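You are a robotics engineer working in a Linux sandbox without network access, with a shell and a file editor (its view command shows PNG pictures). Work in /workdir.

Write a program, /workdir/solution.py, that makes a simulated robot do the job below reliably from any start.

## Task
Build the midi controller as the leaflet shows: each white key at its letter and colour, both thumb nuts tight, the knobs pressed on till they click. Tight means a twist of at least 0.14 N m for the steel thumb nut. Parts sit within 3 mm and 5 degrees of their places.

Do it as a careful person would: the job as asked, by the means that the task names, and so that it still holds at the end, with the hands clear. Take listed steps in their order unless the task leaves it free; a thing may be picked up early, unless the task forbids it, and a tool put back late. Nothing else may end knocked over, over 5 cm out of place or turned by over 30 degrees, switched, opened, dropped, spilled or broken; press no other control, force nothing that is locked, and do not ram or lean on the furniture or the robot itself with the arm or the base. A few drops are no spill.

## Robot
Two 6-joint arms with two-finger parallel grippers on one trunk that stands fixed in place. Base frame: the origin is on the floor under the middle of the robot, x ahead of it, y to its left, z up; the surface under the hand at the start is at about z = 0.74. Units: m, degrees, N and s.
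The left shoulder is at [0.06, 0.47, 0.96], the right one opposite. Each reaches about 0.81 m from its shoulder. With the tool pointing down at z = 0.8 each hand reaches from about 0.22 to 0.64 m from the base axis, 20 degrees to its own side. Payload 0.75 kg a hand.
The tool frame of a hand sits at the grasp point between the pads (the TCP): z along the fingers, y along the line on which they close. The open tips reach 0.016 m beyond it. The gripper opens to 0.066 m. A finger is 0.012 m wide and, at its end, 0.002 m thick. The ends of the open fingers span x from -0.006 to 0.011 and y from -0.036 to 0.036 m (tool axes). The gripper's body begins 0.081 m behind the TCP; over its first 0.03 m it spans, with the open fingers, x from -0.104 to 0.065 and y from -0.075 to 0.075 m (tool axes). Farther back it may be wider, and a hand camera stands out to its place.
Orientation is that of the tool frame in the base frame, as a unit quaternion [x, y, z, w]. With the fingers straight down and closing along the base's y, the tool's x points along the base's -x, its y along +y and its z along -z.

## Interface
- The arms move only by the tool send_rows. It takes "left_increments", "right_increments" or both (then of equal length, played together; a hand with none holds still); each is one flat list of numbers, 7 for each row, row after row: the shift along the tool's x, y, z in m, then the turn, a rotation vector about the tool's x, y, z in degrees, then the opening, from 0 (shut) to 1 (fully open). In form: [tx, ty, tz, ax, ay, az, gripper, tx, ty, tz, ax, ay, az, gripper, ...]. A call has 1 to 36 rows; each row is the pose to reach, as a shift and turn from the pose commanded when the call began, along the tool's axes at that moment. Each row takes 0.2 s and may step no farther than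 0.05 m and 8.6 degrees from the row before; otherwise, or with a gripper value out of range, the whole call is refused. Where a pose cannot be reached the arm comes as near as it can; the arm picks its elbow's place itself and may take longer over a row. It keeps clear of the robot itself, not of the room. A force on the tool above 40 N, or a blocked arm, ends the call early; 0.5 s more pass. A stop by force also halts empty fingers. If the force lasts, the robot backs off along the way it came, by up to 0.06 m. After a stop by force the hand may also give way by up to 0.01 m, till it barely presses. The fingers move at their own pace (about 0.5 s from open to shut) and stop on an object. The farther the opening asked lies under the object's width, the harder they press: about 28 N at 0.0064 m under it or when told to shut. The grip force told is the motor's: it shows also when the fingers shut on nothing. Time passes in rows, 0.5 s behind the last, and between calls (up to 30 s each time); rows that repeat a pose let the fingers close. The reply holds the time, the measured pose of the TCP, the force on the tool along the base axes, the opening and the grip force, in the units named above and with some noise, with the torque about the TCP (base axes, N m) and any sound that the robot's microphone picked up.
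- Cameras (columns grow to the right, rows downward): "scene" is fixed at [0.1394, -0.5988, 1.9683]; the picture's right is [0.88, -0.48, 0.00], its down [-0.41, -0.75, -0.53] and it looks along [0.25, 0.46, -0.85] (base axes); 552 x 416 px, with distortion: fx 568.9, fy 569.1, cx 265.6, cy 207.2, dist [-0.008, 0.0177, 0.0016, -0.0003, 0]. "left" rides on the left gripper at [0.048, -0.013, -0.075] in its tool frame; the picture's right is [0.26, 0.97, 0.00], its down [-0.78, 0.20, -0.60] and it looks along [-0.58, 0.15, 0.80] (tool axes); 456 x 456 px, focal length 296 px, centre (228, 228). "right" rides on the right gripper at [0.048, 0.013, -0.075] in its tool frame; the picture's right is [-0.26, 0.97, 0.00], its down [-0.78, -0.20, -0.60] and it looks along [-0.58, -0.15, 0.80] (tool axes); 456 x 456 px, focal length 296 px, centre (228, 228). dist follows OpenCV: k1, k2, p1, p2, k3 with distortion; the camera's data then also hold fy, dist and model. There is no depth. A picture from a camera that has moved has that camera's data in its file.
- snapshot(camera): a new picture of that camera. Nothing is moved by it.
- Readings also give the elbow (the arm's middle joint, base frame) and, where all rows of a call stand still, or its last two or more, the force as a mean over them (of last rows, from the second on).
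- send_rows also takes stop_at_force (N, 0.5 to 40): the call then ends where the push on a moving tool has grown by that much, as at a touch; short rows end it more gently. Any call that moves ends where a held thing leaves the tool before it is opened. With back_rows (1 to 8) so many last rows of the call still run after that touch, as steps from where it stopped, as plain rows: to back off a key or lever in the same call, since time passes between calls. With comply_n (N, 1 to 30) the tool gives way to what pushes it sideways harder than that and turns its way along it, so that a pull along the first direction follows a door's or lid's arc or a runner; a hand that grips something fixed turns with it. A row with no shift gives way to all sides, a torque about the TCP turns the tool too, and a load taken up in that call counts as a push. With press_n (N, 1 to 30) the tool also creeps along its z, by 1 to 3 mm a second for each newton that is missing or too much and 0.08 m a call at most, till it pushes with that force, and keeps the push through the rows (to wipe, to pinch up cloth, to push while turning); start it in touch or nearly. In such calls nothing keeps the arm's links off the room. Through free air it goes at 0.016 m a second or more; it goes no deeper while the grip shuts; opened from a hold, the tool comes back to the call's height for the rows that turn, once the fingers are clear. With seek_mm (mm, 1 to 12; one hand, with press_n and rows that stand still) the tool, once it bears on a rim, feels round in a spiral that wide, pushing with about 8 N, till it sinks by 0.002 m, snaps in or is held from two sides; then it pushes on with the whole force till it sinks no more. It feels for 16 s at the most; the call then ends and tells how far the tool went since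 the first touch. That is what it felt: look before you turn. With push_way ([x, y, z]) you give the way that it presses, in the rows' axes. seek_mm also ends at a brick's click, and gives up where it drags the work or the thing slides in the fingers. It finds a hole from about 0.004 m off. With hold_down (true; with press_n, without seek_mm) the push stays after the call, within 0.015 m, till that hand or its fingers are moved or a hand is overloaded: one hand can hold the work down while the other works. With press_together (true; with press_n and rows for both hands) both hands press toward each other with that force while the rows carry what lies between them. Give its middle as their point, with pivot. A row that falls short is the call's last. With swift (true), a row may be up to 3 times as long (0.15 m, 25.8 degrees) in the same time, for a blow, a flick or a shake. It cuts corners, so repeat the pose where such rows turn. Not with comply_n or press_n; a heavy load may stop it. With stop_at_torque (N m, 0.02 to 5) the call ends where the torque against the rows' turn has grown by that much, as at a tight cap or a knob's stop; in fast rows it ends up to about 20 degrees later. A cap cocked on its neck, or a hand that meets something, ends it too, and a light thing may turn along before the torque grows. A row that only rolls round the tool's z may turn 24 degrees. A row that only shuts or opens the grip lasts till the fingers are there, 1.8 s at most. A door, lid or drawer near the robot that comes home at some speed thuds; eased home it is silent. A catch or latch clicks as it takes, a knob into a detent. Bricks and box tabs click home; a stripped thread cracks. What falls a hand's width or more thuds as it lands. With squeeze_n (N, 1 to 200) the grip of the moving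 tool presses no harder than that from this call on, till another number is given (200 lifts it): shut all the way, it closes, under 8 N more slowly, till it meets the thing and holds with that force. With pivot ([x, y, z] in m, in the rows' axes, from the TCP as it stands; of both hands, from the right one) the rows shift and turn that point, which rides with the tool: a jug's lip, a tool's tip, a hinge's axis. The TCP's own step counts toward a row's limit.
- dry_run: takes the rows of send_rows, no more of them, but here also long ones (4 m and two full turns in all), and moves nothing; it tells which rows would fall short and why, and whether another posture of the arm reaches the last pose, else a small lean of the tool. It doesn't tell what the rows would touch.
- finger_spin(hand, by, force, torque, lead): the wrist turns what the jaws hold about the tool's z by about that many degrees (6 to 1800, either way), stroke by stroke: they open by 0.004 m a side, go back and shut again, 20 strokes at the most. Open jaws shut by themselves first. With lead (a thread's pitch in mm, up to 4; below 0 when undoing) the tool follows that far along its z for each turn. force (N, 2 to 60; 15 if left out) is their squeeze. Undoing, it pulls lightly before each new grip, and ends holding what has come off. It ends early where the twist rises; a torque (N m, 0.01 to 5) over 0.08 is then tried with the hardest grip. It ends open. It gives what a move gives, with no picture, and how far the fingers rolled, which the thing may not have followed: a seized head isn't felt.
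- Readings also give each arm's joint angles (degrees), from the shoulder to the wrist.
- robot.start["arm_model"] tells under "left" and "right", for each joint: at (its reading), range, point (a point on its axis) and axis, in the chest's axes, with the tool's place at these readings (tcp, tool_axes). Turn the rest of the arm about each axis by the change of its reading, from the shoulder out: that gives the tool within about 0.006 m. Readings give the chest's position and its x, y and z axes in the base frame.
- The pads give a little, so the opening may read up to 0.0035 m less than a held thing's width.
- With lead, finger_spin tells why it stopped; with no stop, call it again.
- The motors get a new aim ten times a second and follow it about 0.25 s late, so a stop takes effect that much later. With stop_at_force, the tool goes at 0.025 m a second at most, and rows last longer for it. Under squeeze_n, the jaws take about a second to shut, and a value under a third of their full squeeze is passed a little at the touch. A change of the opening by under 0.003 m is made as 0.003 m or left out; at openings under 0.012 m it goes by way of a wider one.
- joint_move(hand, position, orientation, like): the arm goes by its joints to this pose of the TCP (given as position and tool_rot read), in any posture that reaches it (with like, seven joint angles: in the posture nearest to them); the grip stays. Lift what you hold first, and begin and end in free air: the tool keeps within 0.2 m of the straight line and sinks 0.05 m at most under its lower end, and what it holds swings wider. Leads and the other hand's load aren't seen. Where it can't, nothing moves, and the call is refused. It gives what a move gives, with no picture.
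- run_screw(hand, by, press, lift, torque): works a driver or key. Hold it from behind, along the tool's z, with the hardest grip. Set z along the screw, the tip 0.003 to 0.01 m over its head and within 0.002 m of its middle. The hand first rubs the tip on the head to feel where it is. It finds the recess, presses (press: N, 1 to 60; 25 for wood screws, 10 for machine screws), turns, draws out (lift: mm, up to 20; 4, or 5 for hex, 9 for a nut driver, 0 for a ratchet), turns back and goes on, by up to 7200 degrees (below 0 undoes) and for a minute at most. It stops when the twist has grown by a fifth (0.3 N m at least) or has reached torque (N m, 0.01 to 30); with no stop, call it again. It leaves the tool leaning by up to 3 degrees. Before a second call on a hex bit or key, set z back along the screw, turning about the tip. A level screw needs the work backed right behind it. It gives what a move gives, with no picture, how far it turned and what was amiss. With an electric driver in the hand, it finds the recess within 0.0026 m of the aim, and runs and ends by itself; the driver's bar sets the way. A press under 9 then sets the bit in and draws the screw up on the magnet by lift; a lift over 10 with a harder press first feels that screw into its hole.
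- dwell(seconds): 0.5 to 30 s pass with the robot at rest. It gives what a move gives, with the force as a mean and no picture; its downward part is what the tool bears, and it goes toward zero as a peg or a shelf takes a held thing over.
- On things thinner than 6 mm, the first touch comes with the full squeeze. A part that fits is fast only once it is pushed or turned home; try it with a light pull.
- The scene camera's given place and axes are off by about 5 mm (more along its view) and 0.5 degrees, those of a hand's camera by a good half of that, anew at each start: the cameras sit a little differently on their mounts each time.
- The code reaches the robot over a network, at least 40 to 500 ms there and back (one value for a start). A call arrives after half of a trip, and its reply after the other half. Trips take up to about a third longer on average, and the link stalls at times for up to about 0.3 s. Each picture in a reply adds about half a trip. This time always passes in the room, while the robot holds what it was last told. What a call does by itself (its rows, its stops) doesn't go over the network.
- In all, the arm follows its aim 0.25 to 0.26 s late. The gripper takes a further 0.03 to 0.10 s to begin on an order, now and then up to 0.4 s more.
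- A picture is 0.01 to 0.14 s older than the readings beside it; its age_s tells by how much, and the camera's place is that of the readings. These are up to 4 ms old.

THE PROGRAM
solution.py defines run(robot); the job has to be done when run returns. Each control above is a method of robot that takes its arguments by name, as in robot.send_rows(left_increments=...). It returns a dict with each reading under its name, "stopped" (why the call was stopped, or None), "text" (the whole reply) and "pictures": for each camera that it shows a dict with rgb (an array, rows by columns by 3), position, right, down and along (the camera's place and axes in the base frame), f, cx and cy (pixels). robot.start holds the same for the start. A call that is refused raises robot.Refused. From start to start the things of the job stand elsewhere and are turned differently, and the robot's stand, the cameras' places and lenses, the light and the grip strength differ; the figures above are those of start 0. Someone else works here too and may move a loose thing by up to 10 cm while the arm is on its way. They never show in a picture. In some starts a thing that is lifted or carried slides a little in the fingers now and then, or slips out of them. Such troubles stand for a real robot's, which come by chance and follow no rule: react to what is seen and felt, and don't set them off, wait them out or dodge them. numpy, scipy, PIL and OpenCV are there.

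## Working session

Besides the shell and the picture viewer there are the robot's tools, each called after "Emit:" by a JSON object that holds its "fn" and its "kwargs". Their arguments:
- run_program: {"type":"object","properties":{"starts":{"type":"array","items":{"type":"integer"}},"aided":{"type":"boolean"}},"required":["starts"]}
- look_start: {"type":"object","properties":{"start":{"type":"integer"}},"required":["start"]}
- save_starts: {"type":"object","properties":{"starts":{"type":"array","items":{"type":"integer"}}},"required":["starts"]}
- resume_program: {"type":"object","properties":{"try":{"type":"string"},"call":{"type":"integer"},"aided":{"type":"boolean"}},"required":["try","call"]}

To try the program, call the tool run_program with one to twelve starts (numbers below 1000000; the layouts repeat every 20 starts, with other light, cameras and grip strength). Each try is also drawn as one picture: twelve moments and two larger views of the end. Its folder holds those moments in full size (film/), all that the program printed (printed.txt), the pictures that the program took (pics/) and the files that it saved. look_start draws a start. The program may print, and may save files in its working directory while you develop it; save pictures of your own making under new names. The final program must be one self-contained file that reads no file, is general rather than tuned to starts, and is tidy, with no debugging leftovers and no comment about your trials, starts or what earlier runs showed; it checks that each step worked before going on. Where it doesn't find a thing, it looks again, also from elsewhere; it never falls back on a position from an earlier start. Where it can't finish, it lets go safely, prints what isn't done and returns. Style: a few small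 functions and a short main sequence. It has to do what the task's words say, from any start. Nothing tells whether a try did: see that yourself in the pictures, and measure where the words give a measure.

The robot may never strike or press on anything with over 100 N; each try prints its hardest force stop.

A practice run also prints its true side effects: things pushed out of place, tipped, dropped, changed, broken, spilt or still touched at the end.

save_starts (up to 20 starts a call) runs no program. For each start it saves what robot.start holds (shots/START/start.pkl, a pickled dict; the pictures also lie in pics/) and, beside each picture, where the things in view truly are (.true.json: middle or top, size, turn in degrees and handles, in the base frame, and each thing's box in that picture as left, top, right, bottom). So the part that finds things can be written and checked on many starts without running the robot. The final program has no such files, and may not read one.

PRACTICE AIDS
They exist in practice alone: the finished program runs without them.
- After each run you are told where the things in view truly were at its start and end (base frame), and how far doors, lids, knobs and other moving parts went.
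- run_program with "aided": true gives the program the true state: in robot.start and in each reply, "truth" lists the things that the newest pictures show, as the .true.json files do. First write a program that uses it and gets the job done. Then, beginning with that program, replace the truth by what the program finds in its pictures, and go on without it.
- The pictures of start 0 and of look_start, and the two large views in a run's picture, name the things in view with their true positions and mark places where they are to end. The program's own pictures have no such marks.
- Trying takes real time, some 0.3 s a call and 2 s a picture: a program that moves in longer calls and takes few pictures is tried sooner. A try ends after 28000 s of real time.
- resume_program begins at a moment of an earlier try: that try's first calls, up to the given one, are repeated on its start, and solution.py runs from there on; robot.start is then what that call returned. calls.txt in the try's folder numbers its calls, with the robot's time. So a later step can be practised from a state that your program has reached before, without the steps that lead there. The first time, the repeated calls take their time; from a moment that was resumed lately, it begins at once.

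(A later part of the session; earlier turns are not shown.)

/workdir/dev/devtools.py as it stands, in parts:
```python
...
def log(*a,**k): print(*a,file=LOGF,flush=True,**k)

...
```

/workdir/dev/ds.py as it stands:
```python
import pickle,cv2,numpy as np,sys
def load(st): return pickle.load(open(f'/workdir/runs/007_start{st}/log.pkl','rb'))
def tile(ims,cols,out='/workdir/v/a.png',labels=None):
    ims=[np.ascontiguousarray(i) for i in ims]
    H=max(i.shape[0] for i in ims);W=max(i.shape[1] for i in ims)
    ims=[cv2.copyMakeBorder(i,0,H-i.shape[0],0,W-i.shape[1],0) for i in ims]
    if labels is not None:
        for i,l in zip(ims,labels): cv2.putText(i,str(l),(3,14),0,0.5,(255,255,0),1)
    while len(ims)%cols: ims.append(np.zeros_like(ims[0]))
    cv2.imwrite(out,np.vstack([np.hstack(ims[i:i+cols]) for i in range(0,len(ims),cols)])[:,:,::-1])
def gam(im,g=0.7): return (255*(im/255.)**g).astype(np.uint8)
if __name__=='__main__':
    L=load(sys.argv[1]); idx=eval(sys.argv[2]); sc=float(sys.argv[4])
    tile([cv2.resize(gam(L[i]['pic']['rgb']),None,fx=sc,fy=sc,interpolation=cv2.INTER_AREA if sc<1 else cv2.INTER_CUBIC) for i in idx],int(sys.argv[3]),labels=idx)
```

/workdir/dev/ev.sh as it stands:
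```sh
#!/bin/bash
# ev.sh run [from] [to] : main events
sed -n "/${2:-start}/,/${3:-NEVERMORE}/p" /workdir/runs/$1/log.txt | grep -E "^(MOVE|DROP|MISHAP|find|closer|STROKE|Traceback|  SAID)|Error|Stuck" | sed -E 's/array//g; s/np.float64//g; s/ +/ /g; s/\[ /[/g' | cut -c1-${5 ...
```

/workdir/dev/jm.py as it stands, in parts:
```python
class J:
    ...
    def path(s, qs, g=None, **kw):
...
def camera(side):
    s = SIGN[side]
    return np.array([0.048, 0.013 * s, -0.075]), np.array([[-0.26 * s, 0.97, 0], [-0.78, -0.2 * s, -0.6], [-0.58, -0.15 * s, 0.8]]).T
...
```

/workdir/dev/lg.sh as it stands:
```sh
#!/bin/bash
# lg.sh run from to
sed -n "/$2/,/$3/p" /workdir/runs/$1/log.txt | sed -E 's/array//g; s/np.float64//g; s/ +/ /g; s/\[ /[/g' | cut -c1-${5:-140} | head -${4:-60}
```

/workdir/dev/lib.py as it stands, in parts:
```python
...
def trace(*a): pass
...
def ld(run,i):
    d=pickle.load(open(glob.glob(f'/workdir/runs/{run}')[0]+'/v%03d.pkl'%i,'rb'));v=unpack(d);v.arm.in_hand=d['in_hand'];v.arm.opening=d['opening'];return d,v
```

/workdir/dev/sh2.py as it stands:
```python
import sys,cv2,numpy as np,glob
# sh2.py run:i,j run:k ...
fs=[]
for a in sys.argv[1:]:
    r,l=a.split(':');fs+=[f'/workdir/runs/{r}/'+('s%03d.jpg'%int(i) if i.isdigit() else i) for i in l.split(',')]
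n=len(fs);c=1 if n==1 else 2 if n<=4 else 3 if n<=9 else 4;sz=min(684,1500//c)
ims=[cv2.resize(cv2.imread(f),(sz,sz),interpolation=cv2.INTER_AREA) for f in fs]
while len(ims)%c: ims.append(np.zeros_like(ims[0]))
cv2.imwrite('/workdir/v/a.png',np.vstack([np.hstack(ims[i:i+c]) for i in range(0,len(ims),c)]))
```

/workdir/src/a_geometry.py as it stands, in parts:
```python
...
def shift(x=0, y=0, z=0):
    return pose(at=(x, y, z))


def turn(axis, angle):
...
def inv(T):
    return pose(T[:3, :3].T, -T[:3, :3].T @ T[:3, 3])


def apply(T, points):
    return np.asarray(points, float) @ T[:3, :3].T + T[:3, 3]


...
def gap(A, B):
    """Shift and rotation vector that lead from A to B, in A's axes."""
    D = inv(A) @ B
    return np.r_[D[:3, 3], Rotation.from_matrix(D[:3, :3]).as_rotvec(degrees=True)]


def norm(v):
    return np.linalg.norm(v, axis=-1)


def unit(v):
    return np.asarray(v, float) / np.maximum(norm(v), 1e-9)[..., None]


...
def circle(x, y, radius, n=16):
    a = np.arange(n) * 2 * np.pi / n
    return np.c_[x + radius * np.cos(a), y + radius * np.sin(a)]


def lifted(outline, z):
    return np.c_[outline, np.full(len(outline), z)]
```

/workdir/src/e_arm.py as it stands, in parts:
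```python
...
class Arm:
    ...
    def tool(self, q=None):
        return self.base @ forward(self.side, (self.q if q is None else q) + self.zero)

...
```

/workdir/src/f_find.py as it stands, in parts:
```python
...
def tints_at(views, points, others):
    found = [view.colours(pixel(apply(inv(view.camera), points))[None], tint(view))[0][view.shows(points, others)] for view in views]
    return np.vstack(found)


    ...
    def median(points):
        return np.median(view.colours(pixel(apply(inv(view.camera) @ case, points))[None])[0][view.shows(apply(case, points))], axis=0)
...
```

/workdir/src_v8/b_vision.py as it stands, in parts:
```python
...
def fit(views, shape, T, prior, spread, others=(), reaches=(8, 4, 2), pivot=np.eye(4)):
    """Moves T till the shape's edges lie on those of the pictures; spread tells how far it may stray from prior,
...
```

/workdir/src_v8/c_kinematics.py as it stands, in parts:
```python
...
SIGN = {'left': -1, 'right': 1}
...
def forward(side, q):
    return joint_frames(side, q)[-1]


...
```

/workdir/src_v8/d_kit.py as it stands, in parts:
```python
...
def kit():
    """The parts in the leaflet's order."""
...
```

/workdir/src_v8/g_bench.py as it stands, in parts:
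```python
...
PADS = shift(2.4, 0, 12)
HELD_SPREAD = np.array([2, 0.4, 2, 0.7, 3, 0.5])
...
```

```bash
cat > /tmp/a.py <<'E'
from lib import *
for d in sorted(glob.glob('/workdir/runs/029_*')):
    T=pickle.load(open(d+'/trace.pkl','rb'));A={}
    for i,t in enumerate(T[3:],3):
        p=T[i-1]
        if t['kind']=='look' and p['kind']=='reply' and p['side']==t['side']:
            s=t['side'];L,R=forward(s,t['q']),forward(s,p['q']);x=np.r_[(L-R)[:3,3],gap(R,L)[3:]]
            if p['call']=='send_rows': A.setdefault((s,'rows'),[]).append(x)
            elif T[i-2]['call']=='joint_move' and abs(forward(s,p['planned'])[2,3]-forward(s,T[i-2]['planned'])[2,3]+12)<1: A.setdefault((s,'glide'),[]).append(x)
    for s in SIGN:
        a,b=np.array(A[s,'rows']),np.array(A.get((s,'glide'),[np.zeros(6)]))
        print(d[-2:],s[0],len(a),np.median(a,0),'mad',np.median(abs(a-np.median(a,0)),0)[:4],' creep',len(b),(np.median(b,0)-np.median(a,0))[:3])
E
cd /workdir; dev/py /tmp/a.py; cat runs/029_start32/pics/1009_right.json | head -c 900
```

```text
29 l 109 [ 0.03 -0.45  0.07  0.02  0.03 -0.05] mad [0.12 0.12 0.09 0.05]  creep 7 [ 0.34  0.18 -0.46]
29 r 127 [ 0.04 -0.17  0.19  0.    0.05 -0.12] mad [0.13 0.11 0.11 0.04]  creep 11 [ 0.38 -0.45 -0.19]
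30 l 214 [-0.04 -0.16 -0.16  0.03  0.08  0.02] mad [0.12 0.11 0.12 0.04]  creep 16 [ 0.24  0.52 -0.23]
30 r 168 [ 0.01  0.32  0.12 -0.01  0.08 -0.  ] mad [0.11 0.12 0.11 0.04]  creep 6 [ 0.59 -0.53 -0.11]
31 l 154 [-0.    0.25 -0.16 -0.01  0.04  0.11] mad [0.11 0.12 0.1  0.05]  creep 16 [ 0.3   0.63 -0.4 ]
31 r 123 [-0.32  0.14 -0.3  -0.04  0.11  0.11] mad [0.14 0.1  0.13 0.05]  creep 4 [ 0.19 -0.15 -0.49]
32 l 141 [ 0.11  0.2  -0.16  0.02  0.04  0.01] mad [0.12 0.1  0.12 0.04]  creep 14 [ 0.35  0.83 -0.92]
32 r 180 [ 0.12 -0.31  0.01 -0.    0.07 -0.02] mad [0.11 0.12 0.12 0.04]  creep 18 [ 0.54 -0.68 -0.62]
34 l 239 [-0.05 -0.03 -0.39  0.01  0.04  0.01] mad [0.11 0.11 0.1  0.03]  creep 33 [ 0.34  0.4  -0.34]
34 r 112 [-0.06  0.04 -0.1  -0.02  0.04 -0.03] mad [0.1  0.12 0.09 0.03]  creep 5 [ 0.36 -0.51 -0.12]
36 l 110 [-0.02  0.2  -0.14  0.01  0.05  0.11] mad [0.13 0.17 0.13 0.04]  creep 8 [ 0.1   0.44 -0.42]
36 r 112 [ 0.03 -0.21 -0.22 -0.02  0.02  0.06] mad [0.14 0.1  0.1  0.07]  creep 7 [ 0.46 -0.52 -0.28]
37 l 102 [ 0.01 -0.15  0.02 -0.03  0.05  0.01] mad [0.1  0.11 0.14 0.06]  creep 5 [ 0.24  0.46 -0.48]
37 r 144 [-0.16 -0.03  0.03 -0.04  0.04 -0.04] mad [0.13 0.1  0.11 0.08]  creep 12 [ 0.02 -0.29 -0.6 ]
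39 l 118 [-0.11 -0.01 -0.36 -0.01  0.04  0.08] mad [0.12 0.11 0.12 0.05]  creep 5 [ 0.58  0.42 -0.51]
39 r 166 [ 0.03 -0.06  0.09 -0.04  0.03  0.04] mad [0.12 0.11 0.11 0.06]  creep 10 [ 0.28 -0.36 -0.2 ]
42 l 56 [ 0.14 -0.13 -0.21  0.05  0.05 -0.01] mad [0.11 0.11 0.12 0.06]  creep 2 [ 0.2   0.88 -1.96]
42 r 207 [ 0.31 -0.34  0.09 -0.01  0.06 -0.04] mad [0.1  0.12 0.13 0.06]  creep 16 [ 0.15 -0.56 -0.67]
46 l 71 [-0.14 -0.03  0.02  0.02  0.04 -0.02] mad [0.1  0.1  0.14 0.11]  creep 11 [ 0.47  0.59 -0.51]
46 r 72 [ 0.06 -0.07 -0.17  0.03  0.06 -0.02] mad [0.13 0.13 0.13 0.1 ]  creep 10 [ 0.18 -0.12 -0.26]
48 l 111 [ 0.1  -0.22  0.06  0.07  0.03  0.02] mad [0.1  0.11 0.12 0.06]  creep 4 [ 0.31  0.62 -0.69]
48 r 145 [-0.32 -0.19  0.04  0.02  0.05  0.01] mad [0.13 0.11 0.11 0.07]  creep 13 [ 0.19 -0.32 -0.47]
58 l 120 [-0.25 -0.01  0.    0.01  0.07  0.05] mad [0.49 0.29 0.4  0.04]  creep 6 [-0.02  0.35 -0.71]
58 r 148 [ 0.21 -0.09  0.21 -0.02  0.04  0.01] mad [0.12 0.12 0.11 0.04]  creep 15 [ 0.23 -0.31 -0.14]cat: runs/029_start32/pics/1009_right.json: No such file or directory
```

```bash
cat > /workdir/dev/sk.py <<'E'
import glob,re,sys,numpy as np
np.set_printoptions(suppress=True,precision=2,linewidth=170)
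A={}
def nums(s): return np.array([float(x) for x in re.findall(r'-?\d+\.\d*',s)])
for r in sorted(sum((glob.glob(f'/workdir/runs/{p}*') for p in sys.argv[1:]),[])):
    L=open(r+'/log.txt').read().split('\n')
    for i,l in enumerate(L):
        m=re.match(r'MOVE (.*?) (left|right) \[',l)
        if m: name,side=m.groups()
        if l.startswith('  sink') and not L[i-1].startswith('  sink') and 'strip' not in name:
            s=next(x for x in L[i::-1] if x.startswith('settle'))
            e=next((x for x in L[i:i+8] if x.startswith('  end')),None)
            if e is None: continue
            kind='black' if '#' in name else 'white' if 'key' in name else 'rail' if 'rail' in name else 'round'
            a=nums(l.split(']')[0]);b=nums(s);en=nums(e.split(']')[0])
            A.setdefault((kind,side),[]).append(np.r_[b[:3],a[:3],en[:3],en[2::3].max()<4.5,int(s.split()[1])])
for k,v in sorted(A.items()):
    v=np.array(v);ok=v[:,9]>0
    print(*k,len(v),'ok',ok.sum(),'settle',v[:,:2].mean(0),'n',v[:,10].mean().round(1),'| sink ok',v[ok,3:6].mean(0),'sd',v[ok,3:5].std(0),'end',v[ok,6:8].mean(0),'| bad',v[~ok,3:6].mean(0) if (~ok).any() else '')
E
cd /workdir; python3 dev/sk.py 029
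```

```text
black left 26 ok 19 settle [0.02 0.12] n 1.5 | sink ok [ 0.16  0.52 -0.08] sd [0.43 0.62] end [-0.03 -0.11] | bad [0.18 0.84 0.52]
black right 63 ok 39 settle [ 0.02 -0.01] n 1.9 | sink ok [-0.34 -0.41 -0.52] sd [0.6  0.63] end [-0.35  0.12] | bad [ 0.71 -0.9   0.64]
rail left 10 ok 3 settle [0.05 0.16] n 4.7 | sink ok [-0.67  0.37 -0.58] sd [0.37 0.47] end [0.03 0.24] | bad [ 1.14 -0.17  3.06]
rail right 14 ok 8 settle [ 0.09 -0.29] n 4.4 | sink ok [ 0.71 -0.06  1.35] sd [0.73 0.5 ] end [0.96 0.46] | bad [ 1.33 -0.52  2.05]
round left 45 ok 12 settle [ 0.06 -0.04] n 1.9 | sink ok [ 0.09  0.35 -0.17] sd [0.35 0.31] end [0.16 0.13] | bad [0.89 0.39 1.73]
round right 36 ok 27 settle [ 0.04 -0.03] n 2.3 | sink ok [ 0.08 -0.35 -0.47] sd [0.59 0.44] end [ 0.03 -0.08] | bad [ 0.94 -0.39  3.7 ]
white left 90 ok 64 settle [-0.01 -0.08] n 1.9 | sink ok [ 0.07  0.58 -0.17] sd [0.55 0.67] end [0.05 0.05] | bad [0.71 1.17 0.56]
white right 31 ok 29 settle [-0.02  0.05] n 1.8 | sink ok [-0.1  -0.53 -0.51] sd [0.45 0.51] end [-0.16 -0.38] | bad [ 0.01 -1.    0.15]
```

```bash
cat > /tmp/a.py <<'E'
from lib import *
P={p.name:p for p in kit()}
for run,name,i0,I in (('029_start46','G# key',101,(101,102,103,105)),('029_start32','A# key',116,(117,120)),('029_start32','A# key',127,(128,129)),('029_start32','A# key',133,(134,135,137)),('029_start46','control rail',116,(116,117,118,119,120))):
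    G=ld(run,i0)[0]['in_hand'];p=P[name]
    for i in I:
        D,v=ld(run,i);out=[]
        for a in (-21,-14,-7,0,7,14,21):
            best=None
            for dx,dz in ((0,0),(3,0),(-3,0),(0,3),(0,-3)):
                start=v.tool@PADS@shift(dx,0,dz)@turn('y',a)@inv(PADS)@G
                f=fit([v],p.shape,start,start,HELD_SPREAD,(),(8,5,3,2),inv(G)@PADS)
                if best is None or f.share>best.share: best=f
            m=gap(PADS,inv(v.tool)@best.T@inv(G)@PADS)
            out.append('%.2f(%.0f %.0f|%.0f)'%(best.share,m[0],m[2],m[4]))
        print(run[-2:],i,*out)
E
cd /workdir; dev/py /tmp/a.py
```

```text
46 101 0.43(4 -0|-19) 0.59(3 -1|-12) 0.91(1 -2|-1) 0.96(0 -1|-0) 0.82(-1 -0|5) 0.86(-1 -1|12) 0.79(-1 -1|19)
46 102 0.37(5 -1|-19) 0.47(3 -1|-12) 0.57(1 1|-4) 0.83(1 -2|2) 0.93(0 -2|6) 0.94(-0 -1|12) 0.86(-1 1|19)
46 103 0.35(5 -1|-19) 0.43(3 -1|-12) 0.50(2 -3|-5) 0.84(1 -3|2) 0.99(-0 -1|8) 0.97(-0 0|13) 0.90(-0 1|19)
46 105 0.30(5 -0|-20) 0.36(3 -1|-12) 0.43(2 -3|-5) 0.73(1 -3|2) 0.96(0 -3|8) 0.97(-1 1|16) 0.98(-0 -1|19)
32 117 0.43(2 -3|-20) 0.62(3 -2|-8) 0.69(2 -2|-6) 0.86(0 -1|0) 0.91(0 -0|1) 0.70(-2 1|13) 0.60(-2 -1|20)
32 120 0.33(-3 -0|-21) 0.49(4 -4|-10) 0.56(3 -4|-4) 0.75(2 -4|2) 0.86(0 -1|8) 0.81(-1 -0|14) 0.75(-1 -1|19)
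32 128 0.33(2 -1|-20) 0.44(2 -2|-12) 0.43(1 -3|-7) 0.56(-1 2|2) 0.68(-1 -1|10) 0.67(-1 0|13) 0.57(-2 1|15)
32 129 0.32(2 -3|-20) 0.31(2 -3|-10) 0.39(1 -3|-7) 0.53(-1 1|2) 0.71(-1 1|11) 0.70(-1 0|13) 0.57(-2 1|15)
32 134 0.43(6 -1|-17) 0.54(4 -3|-10) 0.58(3 -2|-4) 0.74(2 -3|2) 0.87(0 0|8) 0.85(-0 1|13) 0.81(-1 -0|19)
32 135 0.45(6 -1|-17) 0.48(4 -2|-8) 0.57(3 -2|-5) 0.75(1 -0|2) 0.87(0 0|8) 0.86(-0 1|13) 0.79(-1 -0|19)
32 137 0.38(6 -1|-17) 0.52(4 -3|-9) 0.54(3 -1|-4) 0.69(2 -3|1) 0.84(0 1|9) 0.81(0 -2|12) 0.77(-0 -1|19)
46 116 0.14(-0 -1|-22) 0.23(4 -0|-11) 0.31(2 -1|-4) 0.66(-0 -0|1) 0.32(3 2|7) 0.46(1 -2|15) 0.00(-0 0|21)
46 117 0.14(-3 -2|-22) 0.20(4 1|-11) 0.25(2 -1|-4) 0.63(-0 0|2) 0.38(2 2|6) 0.49(1 -3|15) 0.00(-0 0|21)
46 118 0.16(0 -1|-22) 0.18(-0 -4|-15) 0.19(-0 -3|-7) 0.24(3 -1|0) 0.62(-0 1|7) 0.42(-1 -2|13) 0.00(-0 -0|21)
46 119 0.17(3 0|-21) 0.20(0 -0|-13) 0.24(-0 -3|-7) 0.23(2 2|3) 0.46(0 1|9) 0.41(-0 -3|14) 0.00(0 0|21)
46 120 0.16(-0 0|-22) 0.15(1 3|-13) 0.18(1 -1|-6) 0.20(0 2|1) 0.30(4 -2|7) 0.52(-0 -0|14) 0.00(-0 -0|21)
```

```bash
cd /workdir; for s in 29 30 34 58; do f=$(ls runs/029_start$s/pics/*left.json | head -1); python3 -c "
import json;j=json.load(open('$f'));print({k:v for k,v in j.items() if k in('f','cx','cy','fy','dist','age_s')})"; done; grep -h calibrated runs/029_start{34,32,30}/log.txt | cut -c1-170; dev/lg.sh 029_start34 "MOVE control rail.*seat" "CHECKPOINT control" 64 130 | grep -vE "^( seat| part| grip|find|closer| shot [0-9]+ (closer|fetch|down|in))"
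```

```text
{'f': 295.9, 'cx': 228.0, 'cy': 228.0, 'age_s': 0.056}
{'f': 295.9, 'cx': 228.0, 'cy': 228.0, 'age_s': 0.055}
{'f': 295.9, 'cx': 228.0, 'cy': 228.0, 'age_s': 0.084}
{'f': 295.9, 'cx': 228.0, 'cy': 228.0, 'age_s': 0.085}
calibrated 13 1.25 [ -0.   -0.4   0.4   0.2   3.6  -2.    2.6  -2.4   2.3  -0.    0.2   0.1   4.3 -40.9   4.7   0.5   0.4   3.4]
calibrated 13 0.75 [  0.    0.    0.    2.7  -0.7  -1.8  -0.   -2.2  -1.   -0.3  -0.1  -0.1  44.4 -44.4   0.3  -0.   -0.1   2.7]
calibrated 13 0.51 [ -0.   -0.4  -0.2  -1.3   1.   -1.4   0.3   0.6  -2.2  -0.4   0.1   0.1 -11.2 -23.7   1.4   0.2   0.6   1.4]
calibrated 13 0.59 [  0.   -0.3  -0.1   1.1  -1.3  -1.8  -2.8  -1.8   3.8  -0.1   0.1   0.1   8.6 -23.7   0.1   0.    0.3   1.4]
calibrated 13 0.65 [ -0.   -0.6   0.4  -0.8  -2.5  -2.7  -1.3  -4.   -3.   -0.   -0.1  -0.  -26.3  -4.1   1.6   0.3   0.4   1.5]
calibrated 13 0.55 [ 0.  -0.2  0.4 -1.  -1.6 -1.6 -0.7 -1.   4.3 -0.   0.1  0.   7.7 -4.5 -0.  -0.  -0.   2.3]
MOVE control rail left [-15 0 2] 24 1 seat t 1471.0
settle 2 [0.71 -0.33 0.63 0.73 -0.33 0.62]
 held 0.7 128 [-0.01 0.25 -0.6 0.08 -0.05 -0.03] w 45.2
 case 0.81 525 (([-0.76, 0.83, -0.18, 0.25, 0.1 , -0.1 ]), (0.1))
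 miss [-3.32 2.21 20.08 -3.82 2.16 19.29 -3.57 2.19 19.69]
 shot 161 hover control rail
settle 4 [-0.38 -0.05 0.78 -0.65 -0.07 0.35 -0.51 -0.06 0.56]
 held 0.75 131 [0.01 0.24 -0.64 0.01 -0.19 -0.05] w 45.2
 case 0.63 409 (([0.79, 0.77, -1.02, -0.08, -0.01, 0.12]), (-0.9))
 miss [-0.33 -0.83 1.38 -0.96 -0.89 0.39 -0.65 -0.86 0.89]
 shot 162 hover control rail
settle 5 [-0.06 0.49 -0.11 0.43 0.54 -0.36 0.19 0.52 -0.24]
 sink [1.36 -0.74 3. 2.9 -0.58 4.31 2.13 -0.66 3.65] [3.9 -2.6 6.7]
 sink [0.95 -1.51 9.27 1.97 -1.39 11.72 1.46 -1.45 10.49] [-0.6 1.6 10.3]
 held 0.64 126 [-0.19 0.31 -0.67 -0.07 4.17 -0.1 ] w 45.2
 end [0.9 -2.26 2.41 1.93 -1.33 21.04 1.41 -1.8 11.73] drop -0.9934767354161522
 shot 163 end control rail
 held 0.7 132 [-0.24 0.27 -0.51 -0.02 4.04 -0.04] w 45.2
 case 0.74 469 (([-0.69, -1.2 , 1.09, 0.04, -0.01, -0.06]), (0.2))
 miss [-1.08 3.18 18.37 -0.9 3.21 16.64 -0.99 3.19 17.5 ]
 shot 164 hover control rail
settle 4 [-0.24 0.39 -0.4 -0.41 0.38 -1.41 -0.32 0.39 -0.91]
 held 0.69 131 [-0.21 0.27 -0.59 -0.03 3.82 -0.05] w 45.2
 case 0.6 370 (([0.69, 1.36, -1.15, -0.17, 0.02, 0.1 ]), (-1.0))
 miss [-0.18 -0.68 0.71 -0.84 -0.74 -1.7 -0.51 -0.71 -0.49]
 shot 165 hover control rail
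settle 5 [0.42 0.42 0.36 0.6 0.44 -0.52 0.51 0.43 -0.08]
 sink [1.54 -0.13 3.7 2.18 -0.06 3.8 1.86 -0.09 3.75] [2.7 -0.7 7.4]
 sink [5.67 -4.35 19.14 7.48 -4.07 24.62 6.57 -4.21 21.88] [2.5 -0.5 16.3]
 held 0.71 137 [-0.09 0.26 -0.74 -0. 1.87 -0.1 ] w 45.2
 end [5.5 -4.13 22.37 7.65 -3.89 20.61 6.58 -4.01 21.49] drop -1.068716246917461
 shot 166 end control rail
 held 0.7 134 [-0.07 0.25 -0.75 0.01 1.67 -0.08] w 45.2
 case 0.75 474 (([-0.67, -0.87, 1.1 , 0.16, -0.02, -0.11]), (0.1))
 miss [-1.11 0.43 12.9 -1.46 0.41 9.99 -1.29 0.42 11.45]
 shot 167 hover control rail
settle 3 [-0.63 0.3 -0.21 0.13 0.38 -0.33 -0.25 0.34 -0.27]
 held 0.71 136 [-0.05 0.24 -0.79 -0.03 1.52 -0.09] w 45.2
 case 0.64 398 (([1.12, 0.86, -0.83, -0.06, 0.02, 0.2 ]), (-0.7))
 miss [-0.76 -0.51 0.31 -0.51 -0.48 -0.4 -0.64 -0.5 -0.05]
 shot 168 hover control rail
settle 4 [0.02 0.33 0.04 0.51 0.38 -0.58 0.26 0.36 -0.27]
 sink [1.65 -0.03 3.28 3.62 0.19 4.3 2.64 0.08 3.79] [4.6 -2.9 6.1]
 sink [2.27 -2.2 8.95 3.57 -2.04 11.91 2.92 -2.12 10.43] [2.3 -0.4 10. ]
 held 0.63 126 [-0.22 0.3 -0.9 -0. 5.68 -0.21] w 45.5
 end [2.13 -2.92 2.5 3.72 -1.92 20.91 2.92 -2.42 11.71] drop -0.7808530078818876
 shot 169 end control rail
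 held 0.69 132 [-0.07 -0.02 0.1 0.01 -0. 0.03] w 45.2
 case 0.75 478 (([-1.25, -1.09, 0.74, 0.1 , -0. , -0.16]), (0.1))
 miss [-0.82 3.82 22.59 -0.48 3.85 22.25 -0.65 3.83 22.42]
 shot 170 hover control rail
settle 2 [-0.44 -0.03 -0.5 0.13 0.03 -1.17 -0.15 -0. -0.83]
 held 0.68 131 [-0.05 -0.02 0.04 -0.02 -0.05 0.01] w 45.2
 case 0.59 355 (([1.13, 0.57, -0.27, -0.13, -0. , 0.17]), (-0.2))
 miss [-0.84 -0.75 -0.25 -0.81 -0.74 -1.53 -0.83 -0.75 -0.89]
 shot 171 hover control rail
settle 3 [-0.07 0.32 -0.63 -0.39 0.29 -0.32 -0.23 0.31 -0.47]
 sink [0.97 -0. 2.64 2.43 0.17 4.19 1.7 0.08 3.42] [6.7 -4.4 8.7]
 sink [4.68 -3.58 18.08 6.48 -3.27 24.43 5.58 -3.43 21.26] [-6.2 4.7 15.6]
 held 0.67 130 [0.06 -0.01 -0.16 0.02 -2.11 0.01] w 45.2
 end [4.57 -3.33 21.55 6.56 -3.11 20.24 5.56 -3.22 20.9 ] drop -0.3023274483635987
```

```bash
cat > /tmp/a.py <<'E'
from lib import *
for s in (29,30,48,58,39):
    T=pickle.load(open(f'/workdir/runs/029_start{s}/trace.pkl','rb'))
    for i,t in enumerate(T[3:],3):
        if t['kind']=='reply' and t['n']-T[i-1]['n']>1:
            for u in T[i-1:i+1]: print(s,u['side'][0],u['n'],u['call'],u['q'].round(),u['aim'].round(),u['planned'].round())
E
cd /workdir; dev/py /tmp/a.py | head -30
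```

```text
29 r 1196 snapshot [ 30.  44.  63.  19.  62. 112.] [ 30.  42.  62.  20.  62. 112.] [ 30.  44.  63.  20.  62. 112.]
29 r 1198 snapshot [ 30.  44.  63.  19.  62. 112.] [ 30.  42.  62.  20.  62. 112.] [  44.   46.   62.  -19.   59. -115.]
29 r 1225 snapshot [  45.   43.   64.  -20.   60. -114.] [  45.   42.   64.  -20.   61. -114.] [  45.   43.   64.  -20.   61. -114.]
29 r 1227 snapshot [  45.   43.   64.  -19.   61. -114.] [  45.   42.   64.  -20.   61. -114.] [ 32.  46.  62.  20.  60. 112.]
30 r 1554 snapshot [ 34.  51.  55.  16.  44. 155.] [ 34.  49.  54.  16.  43. 155.] [ 34.  51.  55.  16.  43. 155.]
30 r 1556 snapshot [ 34.  51.  55.  16.  44. 155.] [ 34.  49.  54.  16.  43. 155.] [  41.   58.   44.  -13.   47. -154.]
48 r 1301 snapshot [  40.   44.   61.  -21.   73. -102.] [  40.   43.   60.  -21.   73. -102.] [  40.   44.   60.  -21.   73. -102.]
48 r 1303 snapshot [  40.   44.   61.  -21.   73. -102.] [  40.   43.   60.  -21.   73. -102.] [ 26.  45.  63.  21.  67. 109.]
58 l 918 send_rows [46. 30. 97. 59. 35. -0.] [46. 29. 96. 59. 34. -1.] [46. 30. 97. 59. 35. -0.]
58 l 920 send_rows [47. 31. 95. 57. 34.  2.] [48. 30. 94. 57. 35.  2.] [48. 31. 95. 57. 35.  2.]
58 l 921 joint_move [47. 32. 95. 60. 34. -1.] [47. 32. 95. 60. 34. -1.] [47. 32. 95. 60. 34. -1.]
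58 l 923 send_rows [48. 31. 95. 57. 34.  3.] [48. 29. 94. 57. 35.  3.] [48. 31. 95. 57. 35.  2.]
58 l 924 joint_move [47. 32. 95. 59. 34. -0.] [47. 32. 95. 60. 34. -1.] [47. 32. 95. 60. 34. -1.]
58 l 926 send_rows [48. 35. 93. 60. 32. -1.] [48. 35. 91. 60. 33. -1.] [48. 35. 92. 60. 33. -1.]
58 r 928 send_rows [ 47.  29. 105.  71.  34. 169.] [ 47.  29. 105.  70.  34. 169.] [ 47.  29. 105.  70.  34. 170.]
58 r 930 send_rows [ 46.  26. 107.  68.  36. 170.] [ 45.  24. 107.  68.  36. 171.] [ 46.  26. 107.  68.  36. 170.]
58 r 1471 snapshot [  39.   42.   67.  -20.   63. -114.] [  39.   40.   67.  -20.   62. -114.] [  39.   41.   67.  -20.   62. -114.]
58 r 1473 snapshot [  39.   42.   67.  -20.   63. -114.] [  39.   40.   67.  -20.   62. -114.] [ 26.  47.  61.  19.  67. 111.]
58 r 1505 snapshot [  39.   41.   68.  -20.   63. -115.] [  39.   40.   67.  -20.   63. -115.] [  39.   41.   67.  -20.   63. -115.]
58 r 1507 snapshot [  39.   41.   68.  -20.   63. -115.] [  39.   40.   67.  -20.   63. -115.] [ 26.  47.  61.  19.  67. 111.]
39 r 1365 snapshot [  50.   46.   61.  -15.   44. -148.] [  50.   45.   60.  -15.   44. -149.] [  50.   46.   61.  -15.   44. -149.]
39 r 1367 snapshot [  50.   46.   61.  -15.   44. -148.] [  50.   45.   60.  -15.   44. -149.] [ 44.  52.  54.  10.  45. 162.]
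```

```bash
cd /workdir; dev/lg.sh 029_start30 "MOVE control rail.*seat" "CHECKPOINT control" 75 130 | grep -vE "^( seat| case|settle| miss| shot [0-9]+ (closer|fetch|in))"; dev/ev.sh 029_start37 "MOVE right thumb" "CHECKPOINT right" 12
```

```text
MOVE control rail left [-30 0 2] 48 0 seat t 1204.3
 part control rail 0.88 0.88 207 [1.38 -0.6 0.77 -1.11 -0.04 0.04]
 grip 45.2 [0.94 -1.71 0.11 0.06 0.05 -0.08]
 held 0.74 72 [0.63 -0.08 -0.84 -0.12 -0.29 -0.14] w 45.2
 shot 115 hover control rail
 held 0.72 71 [0.59 -0.04 -0.8 0.06 0.15 -0.06] w 45.2
 shot 116 hover control rail
 sink [0.79 0.73 2.38 1.26 0.77 1.98 1.03 0.75 2.18] [-3.9 1.3 3.1]
 sink [2.03 1.24 4.71 2.2 1.26 4.8 2.11 1.25 4.75] [-7.8 3.7 2.5]
 held 0.61 59 [0.93 0.04 -1.24 0.1 1.36 0.07] w 45.2
 end [2.21 1.98 6.27 1.92 1.98 1.87 2.06 1.98 4.07] drop -0.19367727465123608
 shot 117 end control rail
 trim [1.69 1.95 4.39 2. 2. 0.17 1.84 1.97 2.28] [13.4 -4.7 -4.3]
 trim [1.53 1.9 4.49 2.21 1.99 0. 1.87 1.94 2.25] [15.2 -5.2 -4.7]
 trim [1.51 1.93 4.63 2.02 2.01 -0.24 1.77 1.97 2.19] [17.2 -5.2 -3.7]
 held 0.74 73 [0.57 0.13 -0.98 0.38 0.56 0.16] w 45.2
 shot 118 hover control rail
 held 0.64 63 [1.42 0.1 -1.83 0.1 2.58 0.15] w 45.2
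 shot 119 hover control rail
 sink [1.82 -1.23 4.86 3.44 -1.04 6.76 2.63 -1.14 5.81] [-7.7 4.2 7.7]
 sink [6.39 -4.5 21.02 8.29 -4.13 28.21 7.34 -4.31 24.62] [-10.6 6. 16.6]
 held 0.55 34 [-5.74 -0. -0.26 0.03 7.09 -0.02] w 45.2
 end [6.5 -9.47 31.49 9.23 -9.01 21.92 7.87 -9.24 26.7 ] drop -1.458932737394207
 shot 120 end control rail
 held 0.36 32 [0. 0. -0. 0. 0. 0.] w 45.2
 shot 121 hover control rail
 held 0.51 33 [2.32 -0. 0.98 -0.01 1.91 0. ] w 45.2
MISHAP the control rail cannot be put in as it is held
 held 0.63 44 [5.78 0.04 -1.12 -0.21 0.51 0.24] w 45.2
 part control rail 0.16 0.25 34 [-3.74 -8.5 -4.22 0.05 0.36 -2.85]
 shot 122 down control rail
MISHAP the control rail is not where it was put
find control rail [((0.46), ([476., 212., 759.])), ((0.27), ([516., 212., 759.])), ((0.0), ([588., 61., 786.]))] 2
closer control rail False 0.73 [469.93 212.36 761.61] [-0. -0.02 -1. ]
MOVE control rail left [0. 0. -6.5] -20 1 hand t 1524.9
 part control rail 0.58 0.69 14 [-0. 1.17 0.07 -0.03 -0. 0.08]
 grip 45.2 [2.08 0.66 1.37 -0.05 0.2 0.22]
 held 0.96 11 [0.35 0.34 0.96 -0.03 0.18 -0.04] w 45.2
 handover 0.43 104 [2.48 0.38 0.07 0.35 -1.64 -0.76]
 shot 126 hand control rail
 grip 45.2 [-1.25 -0.7 0.28 -0.01 -0.53 0.16]
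 held 0.34 41 [0. -0. 0. 0. 0. 0.] w 45.2
 part control rail 0.54 0.54 120 [5.17 -3.24 5.06 1.34 -5.11 0.11]
 shot 127 down control rail
MOVE control rail right [0 0 2] 18 1 hand t 1589.7
 part control rail 0.57 0.57 161 [4.01 0.31 0.27 0.08 -0.02 -0.15]
MOVE right thumb nut right [1.43 0. 5. ] 20 1 seat t 1359.0
 SAID 1199 ['stopped in row 5 (right hand): the held thing left the tool; the commanded pose is now the measured one']
MISHAP stopped in row 5 (right hand): the held thing left the tool; the commanded pose is now the measured one
find right thumb nut [((0.83), ([278., -212., 761.])), (0.0, None), (0.0, ([506., -161., 799.]))] 1
closer right thumb nut False 0.71 [277.05 -212.09 758.6 ] [-0.46 0.89 -0. ]
MOVE right thumb nut right [8.8 0. -4. ] 0 0 (([364., -4., 759.]), 180) t 1772.1
MOVE right thumb nut right [2.5 0. 5. ] 35 1 seat t 1797.9
MISHAP the right thumb nut is not where it was
find right thumb nut [((0.55), ([366., -0., 757.])), ((0.62), ([384., -29., 771.])), (0.0, ([505., -161., 799.]))] 2
closer right thumb nut False 0.5 [391.86 -23.9 777.87] [-1. 0. -0.04]
MOVE right thumb nut right [2.5 0. 5. ] 35 1 (([348., -52., 749.]), 0) t 1844.2
MISHAP the right thumb nut is not where it was
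```

```bash
cd /workdir; python3 - <<'E'
import re,subprocess
a=[]
for s in (29,31,32,36,37,42,48,58):
    n=re.findall(r'shot (\d+) pressed green',open(f'runs/029_start{s}/log.txt').read())[-1];a.append(f'029_start{s}:{n}')
subprocess.run(['python3','dev/sh2.py']+a)
E
ls runs/029_start29 | grep -vE "^(v|s)[0-9]|^ck_|^find"; ls runs/029_start29/film
```

```text
calls.txt
film
film.png
log.txt
pics
printed.txt
solution.py
survey0.pkl
trace.pkl
00_0s.png
01_53s.png
02_108s.png
03_233s.png
04_356s.png
05_560s.png
06_819s.png
07_1015s.png
08_1251s.png
09_1620s.png
10_1992s.png
11_2390s.png
```

View /workdir/v/a.png

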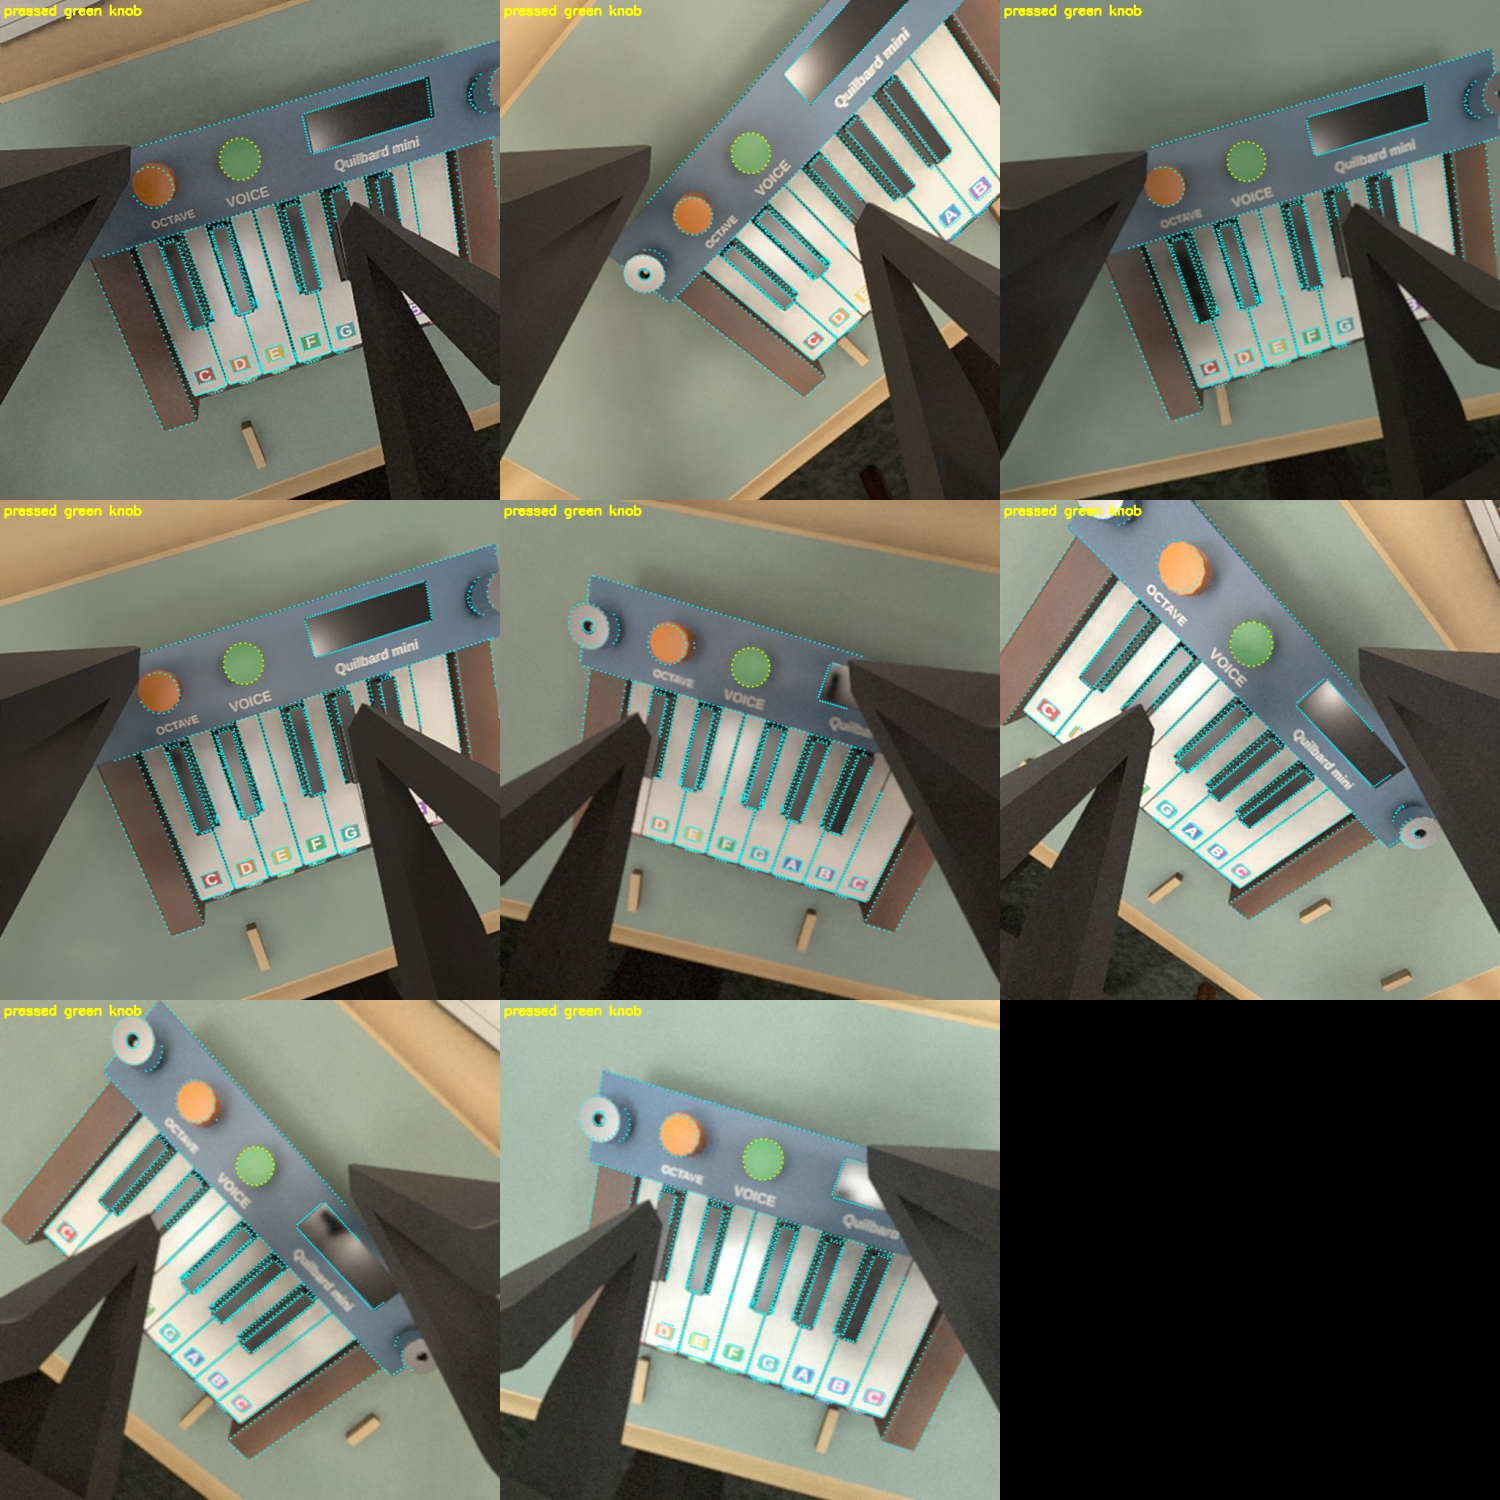

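```bash
cd /workdir; python3 dev/sh2.py 029_start30:122,123,126,127 029_start37:118,119,120,121,122,123,124,126; dev/lg.sh 029_start37 "MOVE right thumb nut right .8.8" "CHECKPOINT right" 48 120 | grep -vE "^( seat| case|settle| miss)"
```

```text
(no output)
```

View /workdir/v/a.png

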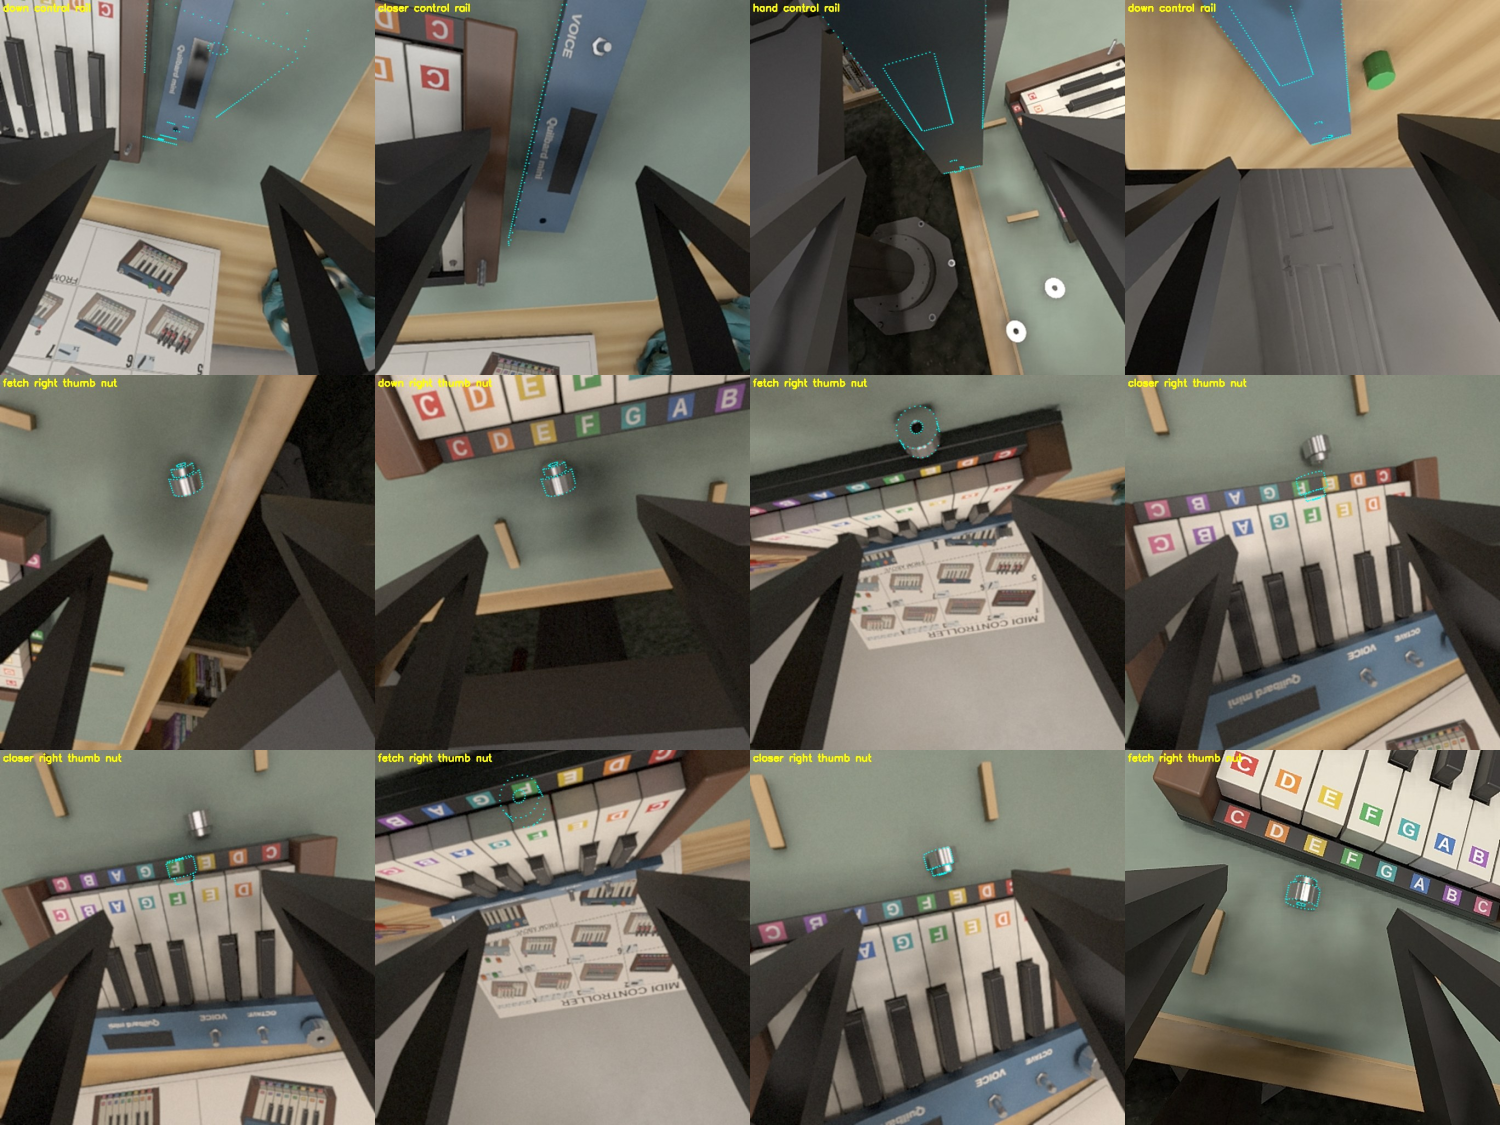

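```bash
cat > /tmp/a.py <<'E'
from lib import *
import re
P={p.name:p for p in kit()}
rows=[]
for d in sorted(glob.glob('/workdir/runs/02[6789]_start*')):
    run=os.path.basename(d)
    for l in open(d+'/log.txt'):
        m=re.match(r'  shot (\d+) (fetch|down|closer|pressed) (\w+ knob)',l)
        if m:
            D,v=ld(run,int(m[1]));p=P[m[3]];T=D['items'][-1]
            for z in (0,17):
                f=unit(apply(inv(T),v.camera[:3,3])-(0,0,z))[2]*np.sign(z-8)
                if f>0.25:
                    a,b=[tints_at([v],apply(T,lifted(np.vstack([circle(0,0,r,12) for r in R]),z)),()) for R in ((1,2.2),(5.5,))]
                    if len(a)>8 and len(b)>4: rows.append((round(float(np.median(b[:,2])-np.percentile(a[:,2],15)),2),run[1:3]+'_'+run[9:],int(m[1]),m[3][0],z,round(float(f),2),int(norm(v.camera[:3,3]-T[:3,3]))))
bore=[r for r in rows if r[1]=='29_34' and r[3]=='g'];rest=[r for r in rows if r not in bore]
print(len(bore),sorted(bore)[:10]);print(len(rest),sorted(rest)[::-1][:22]);print([r for r in rest if r[4]==0])
E
cd /workdir; dev/py /tmp/a.py
```

```text
29 [(0.19, '29_34', 2, 'g', 17, 0.29, 186), (0.48, '29_34', 210, 'g', 17, 1.0, 172), (0.48, '29_34', 222, 'g', 17, 1.0, 171), (0.51, '29_34', 219, 'g', 17, 1.0, 171), (0.52, '29_34', 213, 'g', 17, 1.0, 173), (0.53, '29_34', 207, 'g', 17, 1.0, 169), (0.57, '29_34', 261, 'g', 17, 0.99, 172), (0.6, '29_34', 278, 'g', 17, 0.99, 172), (0.98, '29_34', 217, 'g', 17, 0.98, 195), (1.01, '29_34', 220, 'g', 17, 0.98, 195)]
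219 [(2.19, '28_8', 44, 'g', 17, 0.86, 192), (2.16, '28_8', 45, 'g', 17, 0.88, 194), (1.27, '28_14', 14, 'g', 17, 0.77, 154), (1.04, '28_8', 29, 'g', 17, 0.67, 158), (0.91, '28_18', 50, 'o', 17, 0.33, 181), (0.61, '28_18', 47, 'o', 17, 0.44, 186), (0.56, '28_18', 65, 'o', 17, 0.47, 183), (0.49, '28_18', 68, 'o', 17, 0.31, 181), (0.46, '28_18', 53, 'o', 17, 0.46, 182), (0.45, '28_18', 55, 'o', 17, 0.46, 185), (0.42, '28_18', 61, 'o', 17, 0.46, 184), (0.41, '28_18', 63, 'o', 17, 0.46, 183), (0.41, '28_18', 59, 'o', 17, 0.46, 184), (0.41, '28_18', 49, 'o', 17, 0.46, 182), (0.36, '28_18', 57, 'o', 17, 0.47, 182), (0.26, '28_18', 69, 'o', 17, 0.46, 183), (0.24, '28_18', 67, 'o', 17, 0.45, 182), (0.24, '28_18', 51, 'o', 17, 0.46, 183), (0.22, '28_5', 94, 'o', 17, 0.52, 192), (0.22, '28_14', 2, 'g', 17, 0.29, 186), (0.15, '28_5', 95, 'o', 17, 0.33, 185), (0.13, '28_8', 39, 'g', 17, 0.78, 155)]
[]
```

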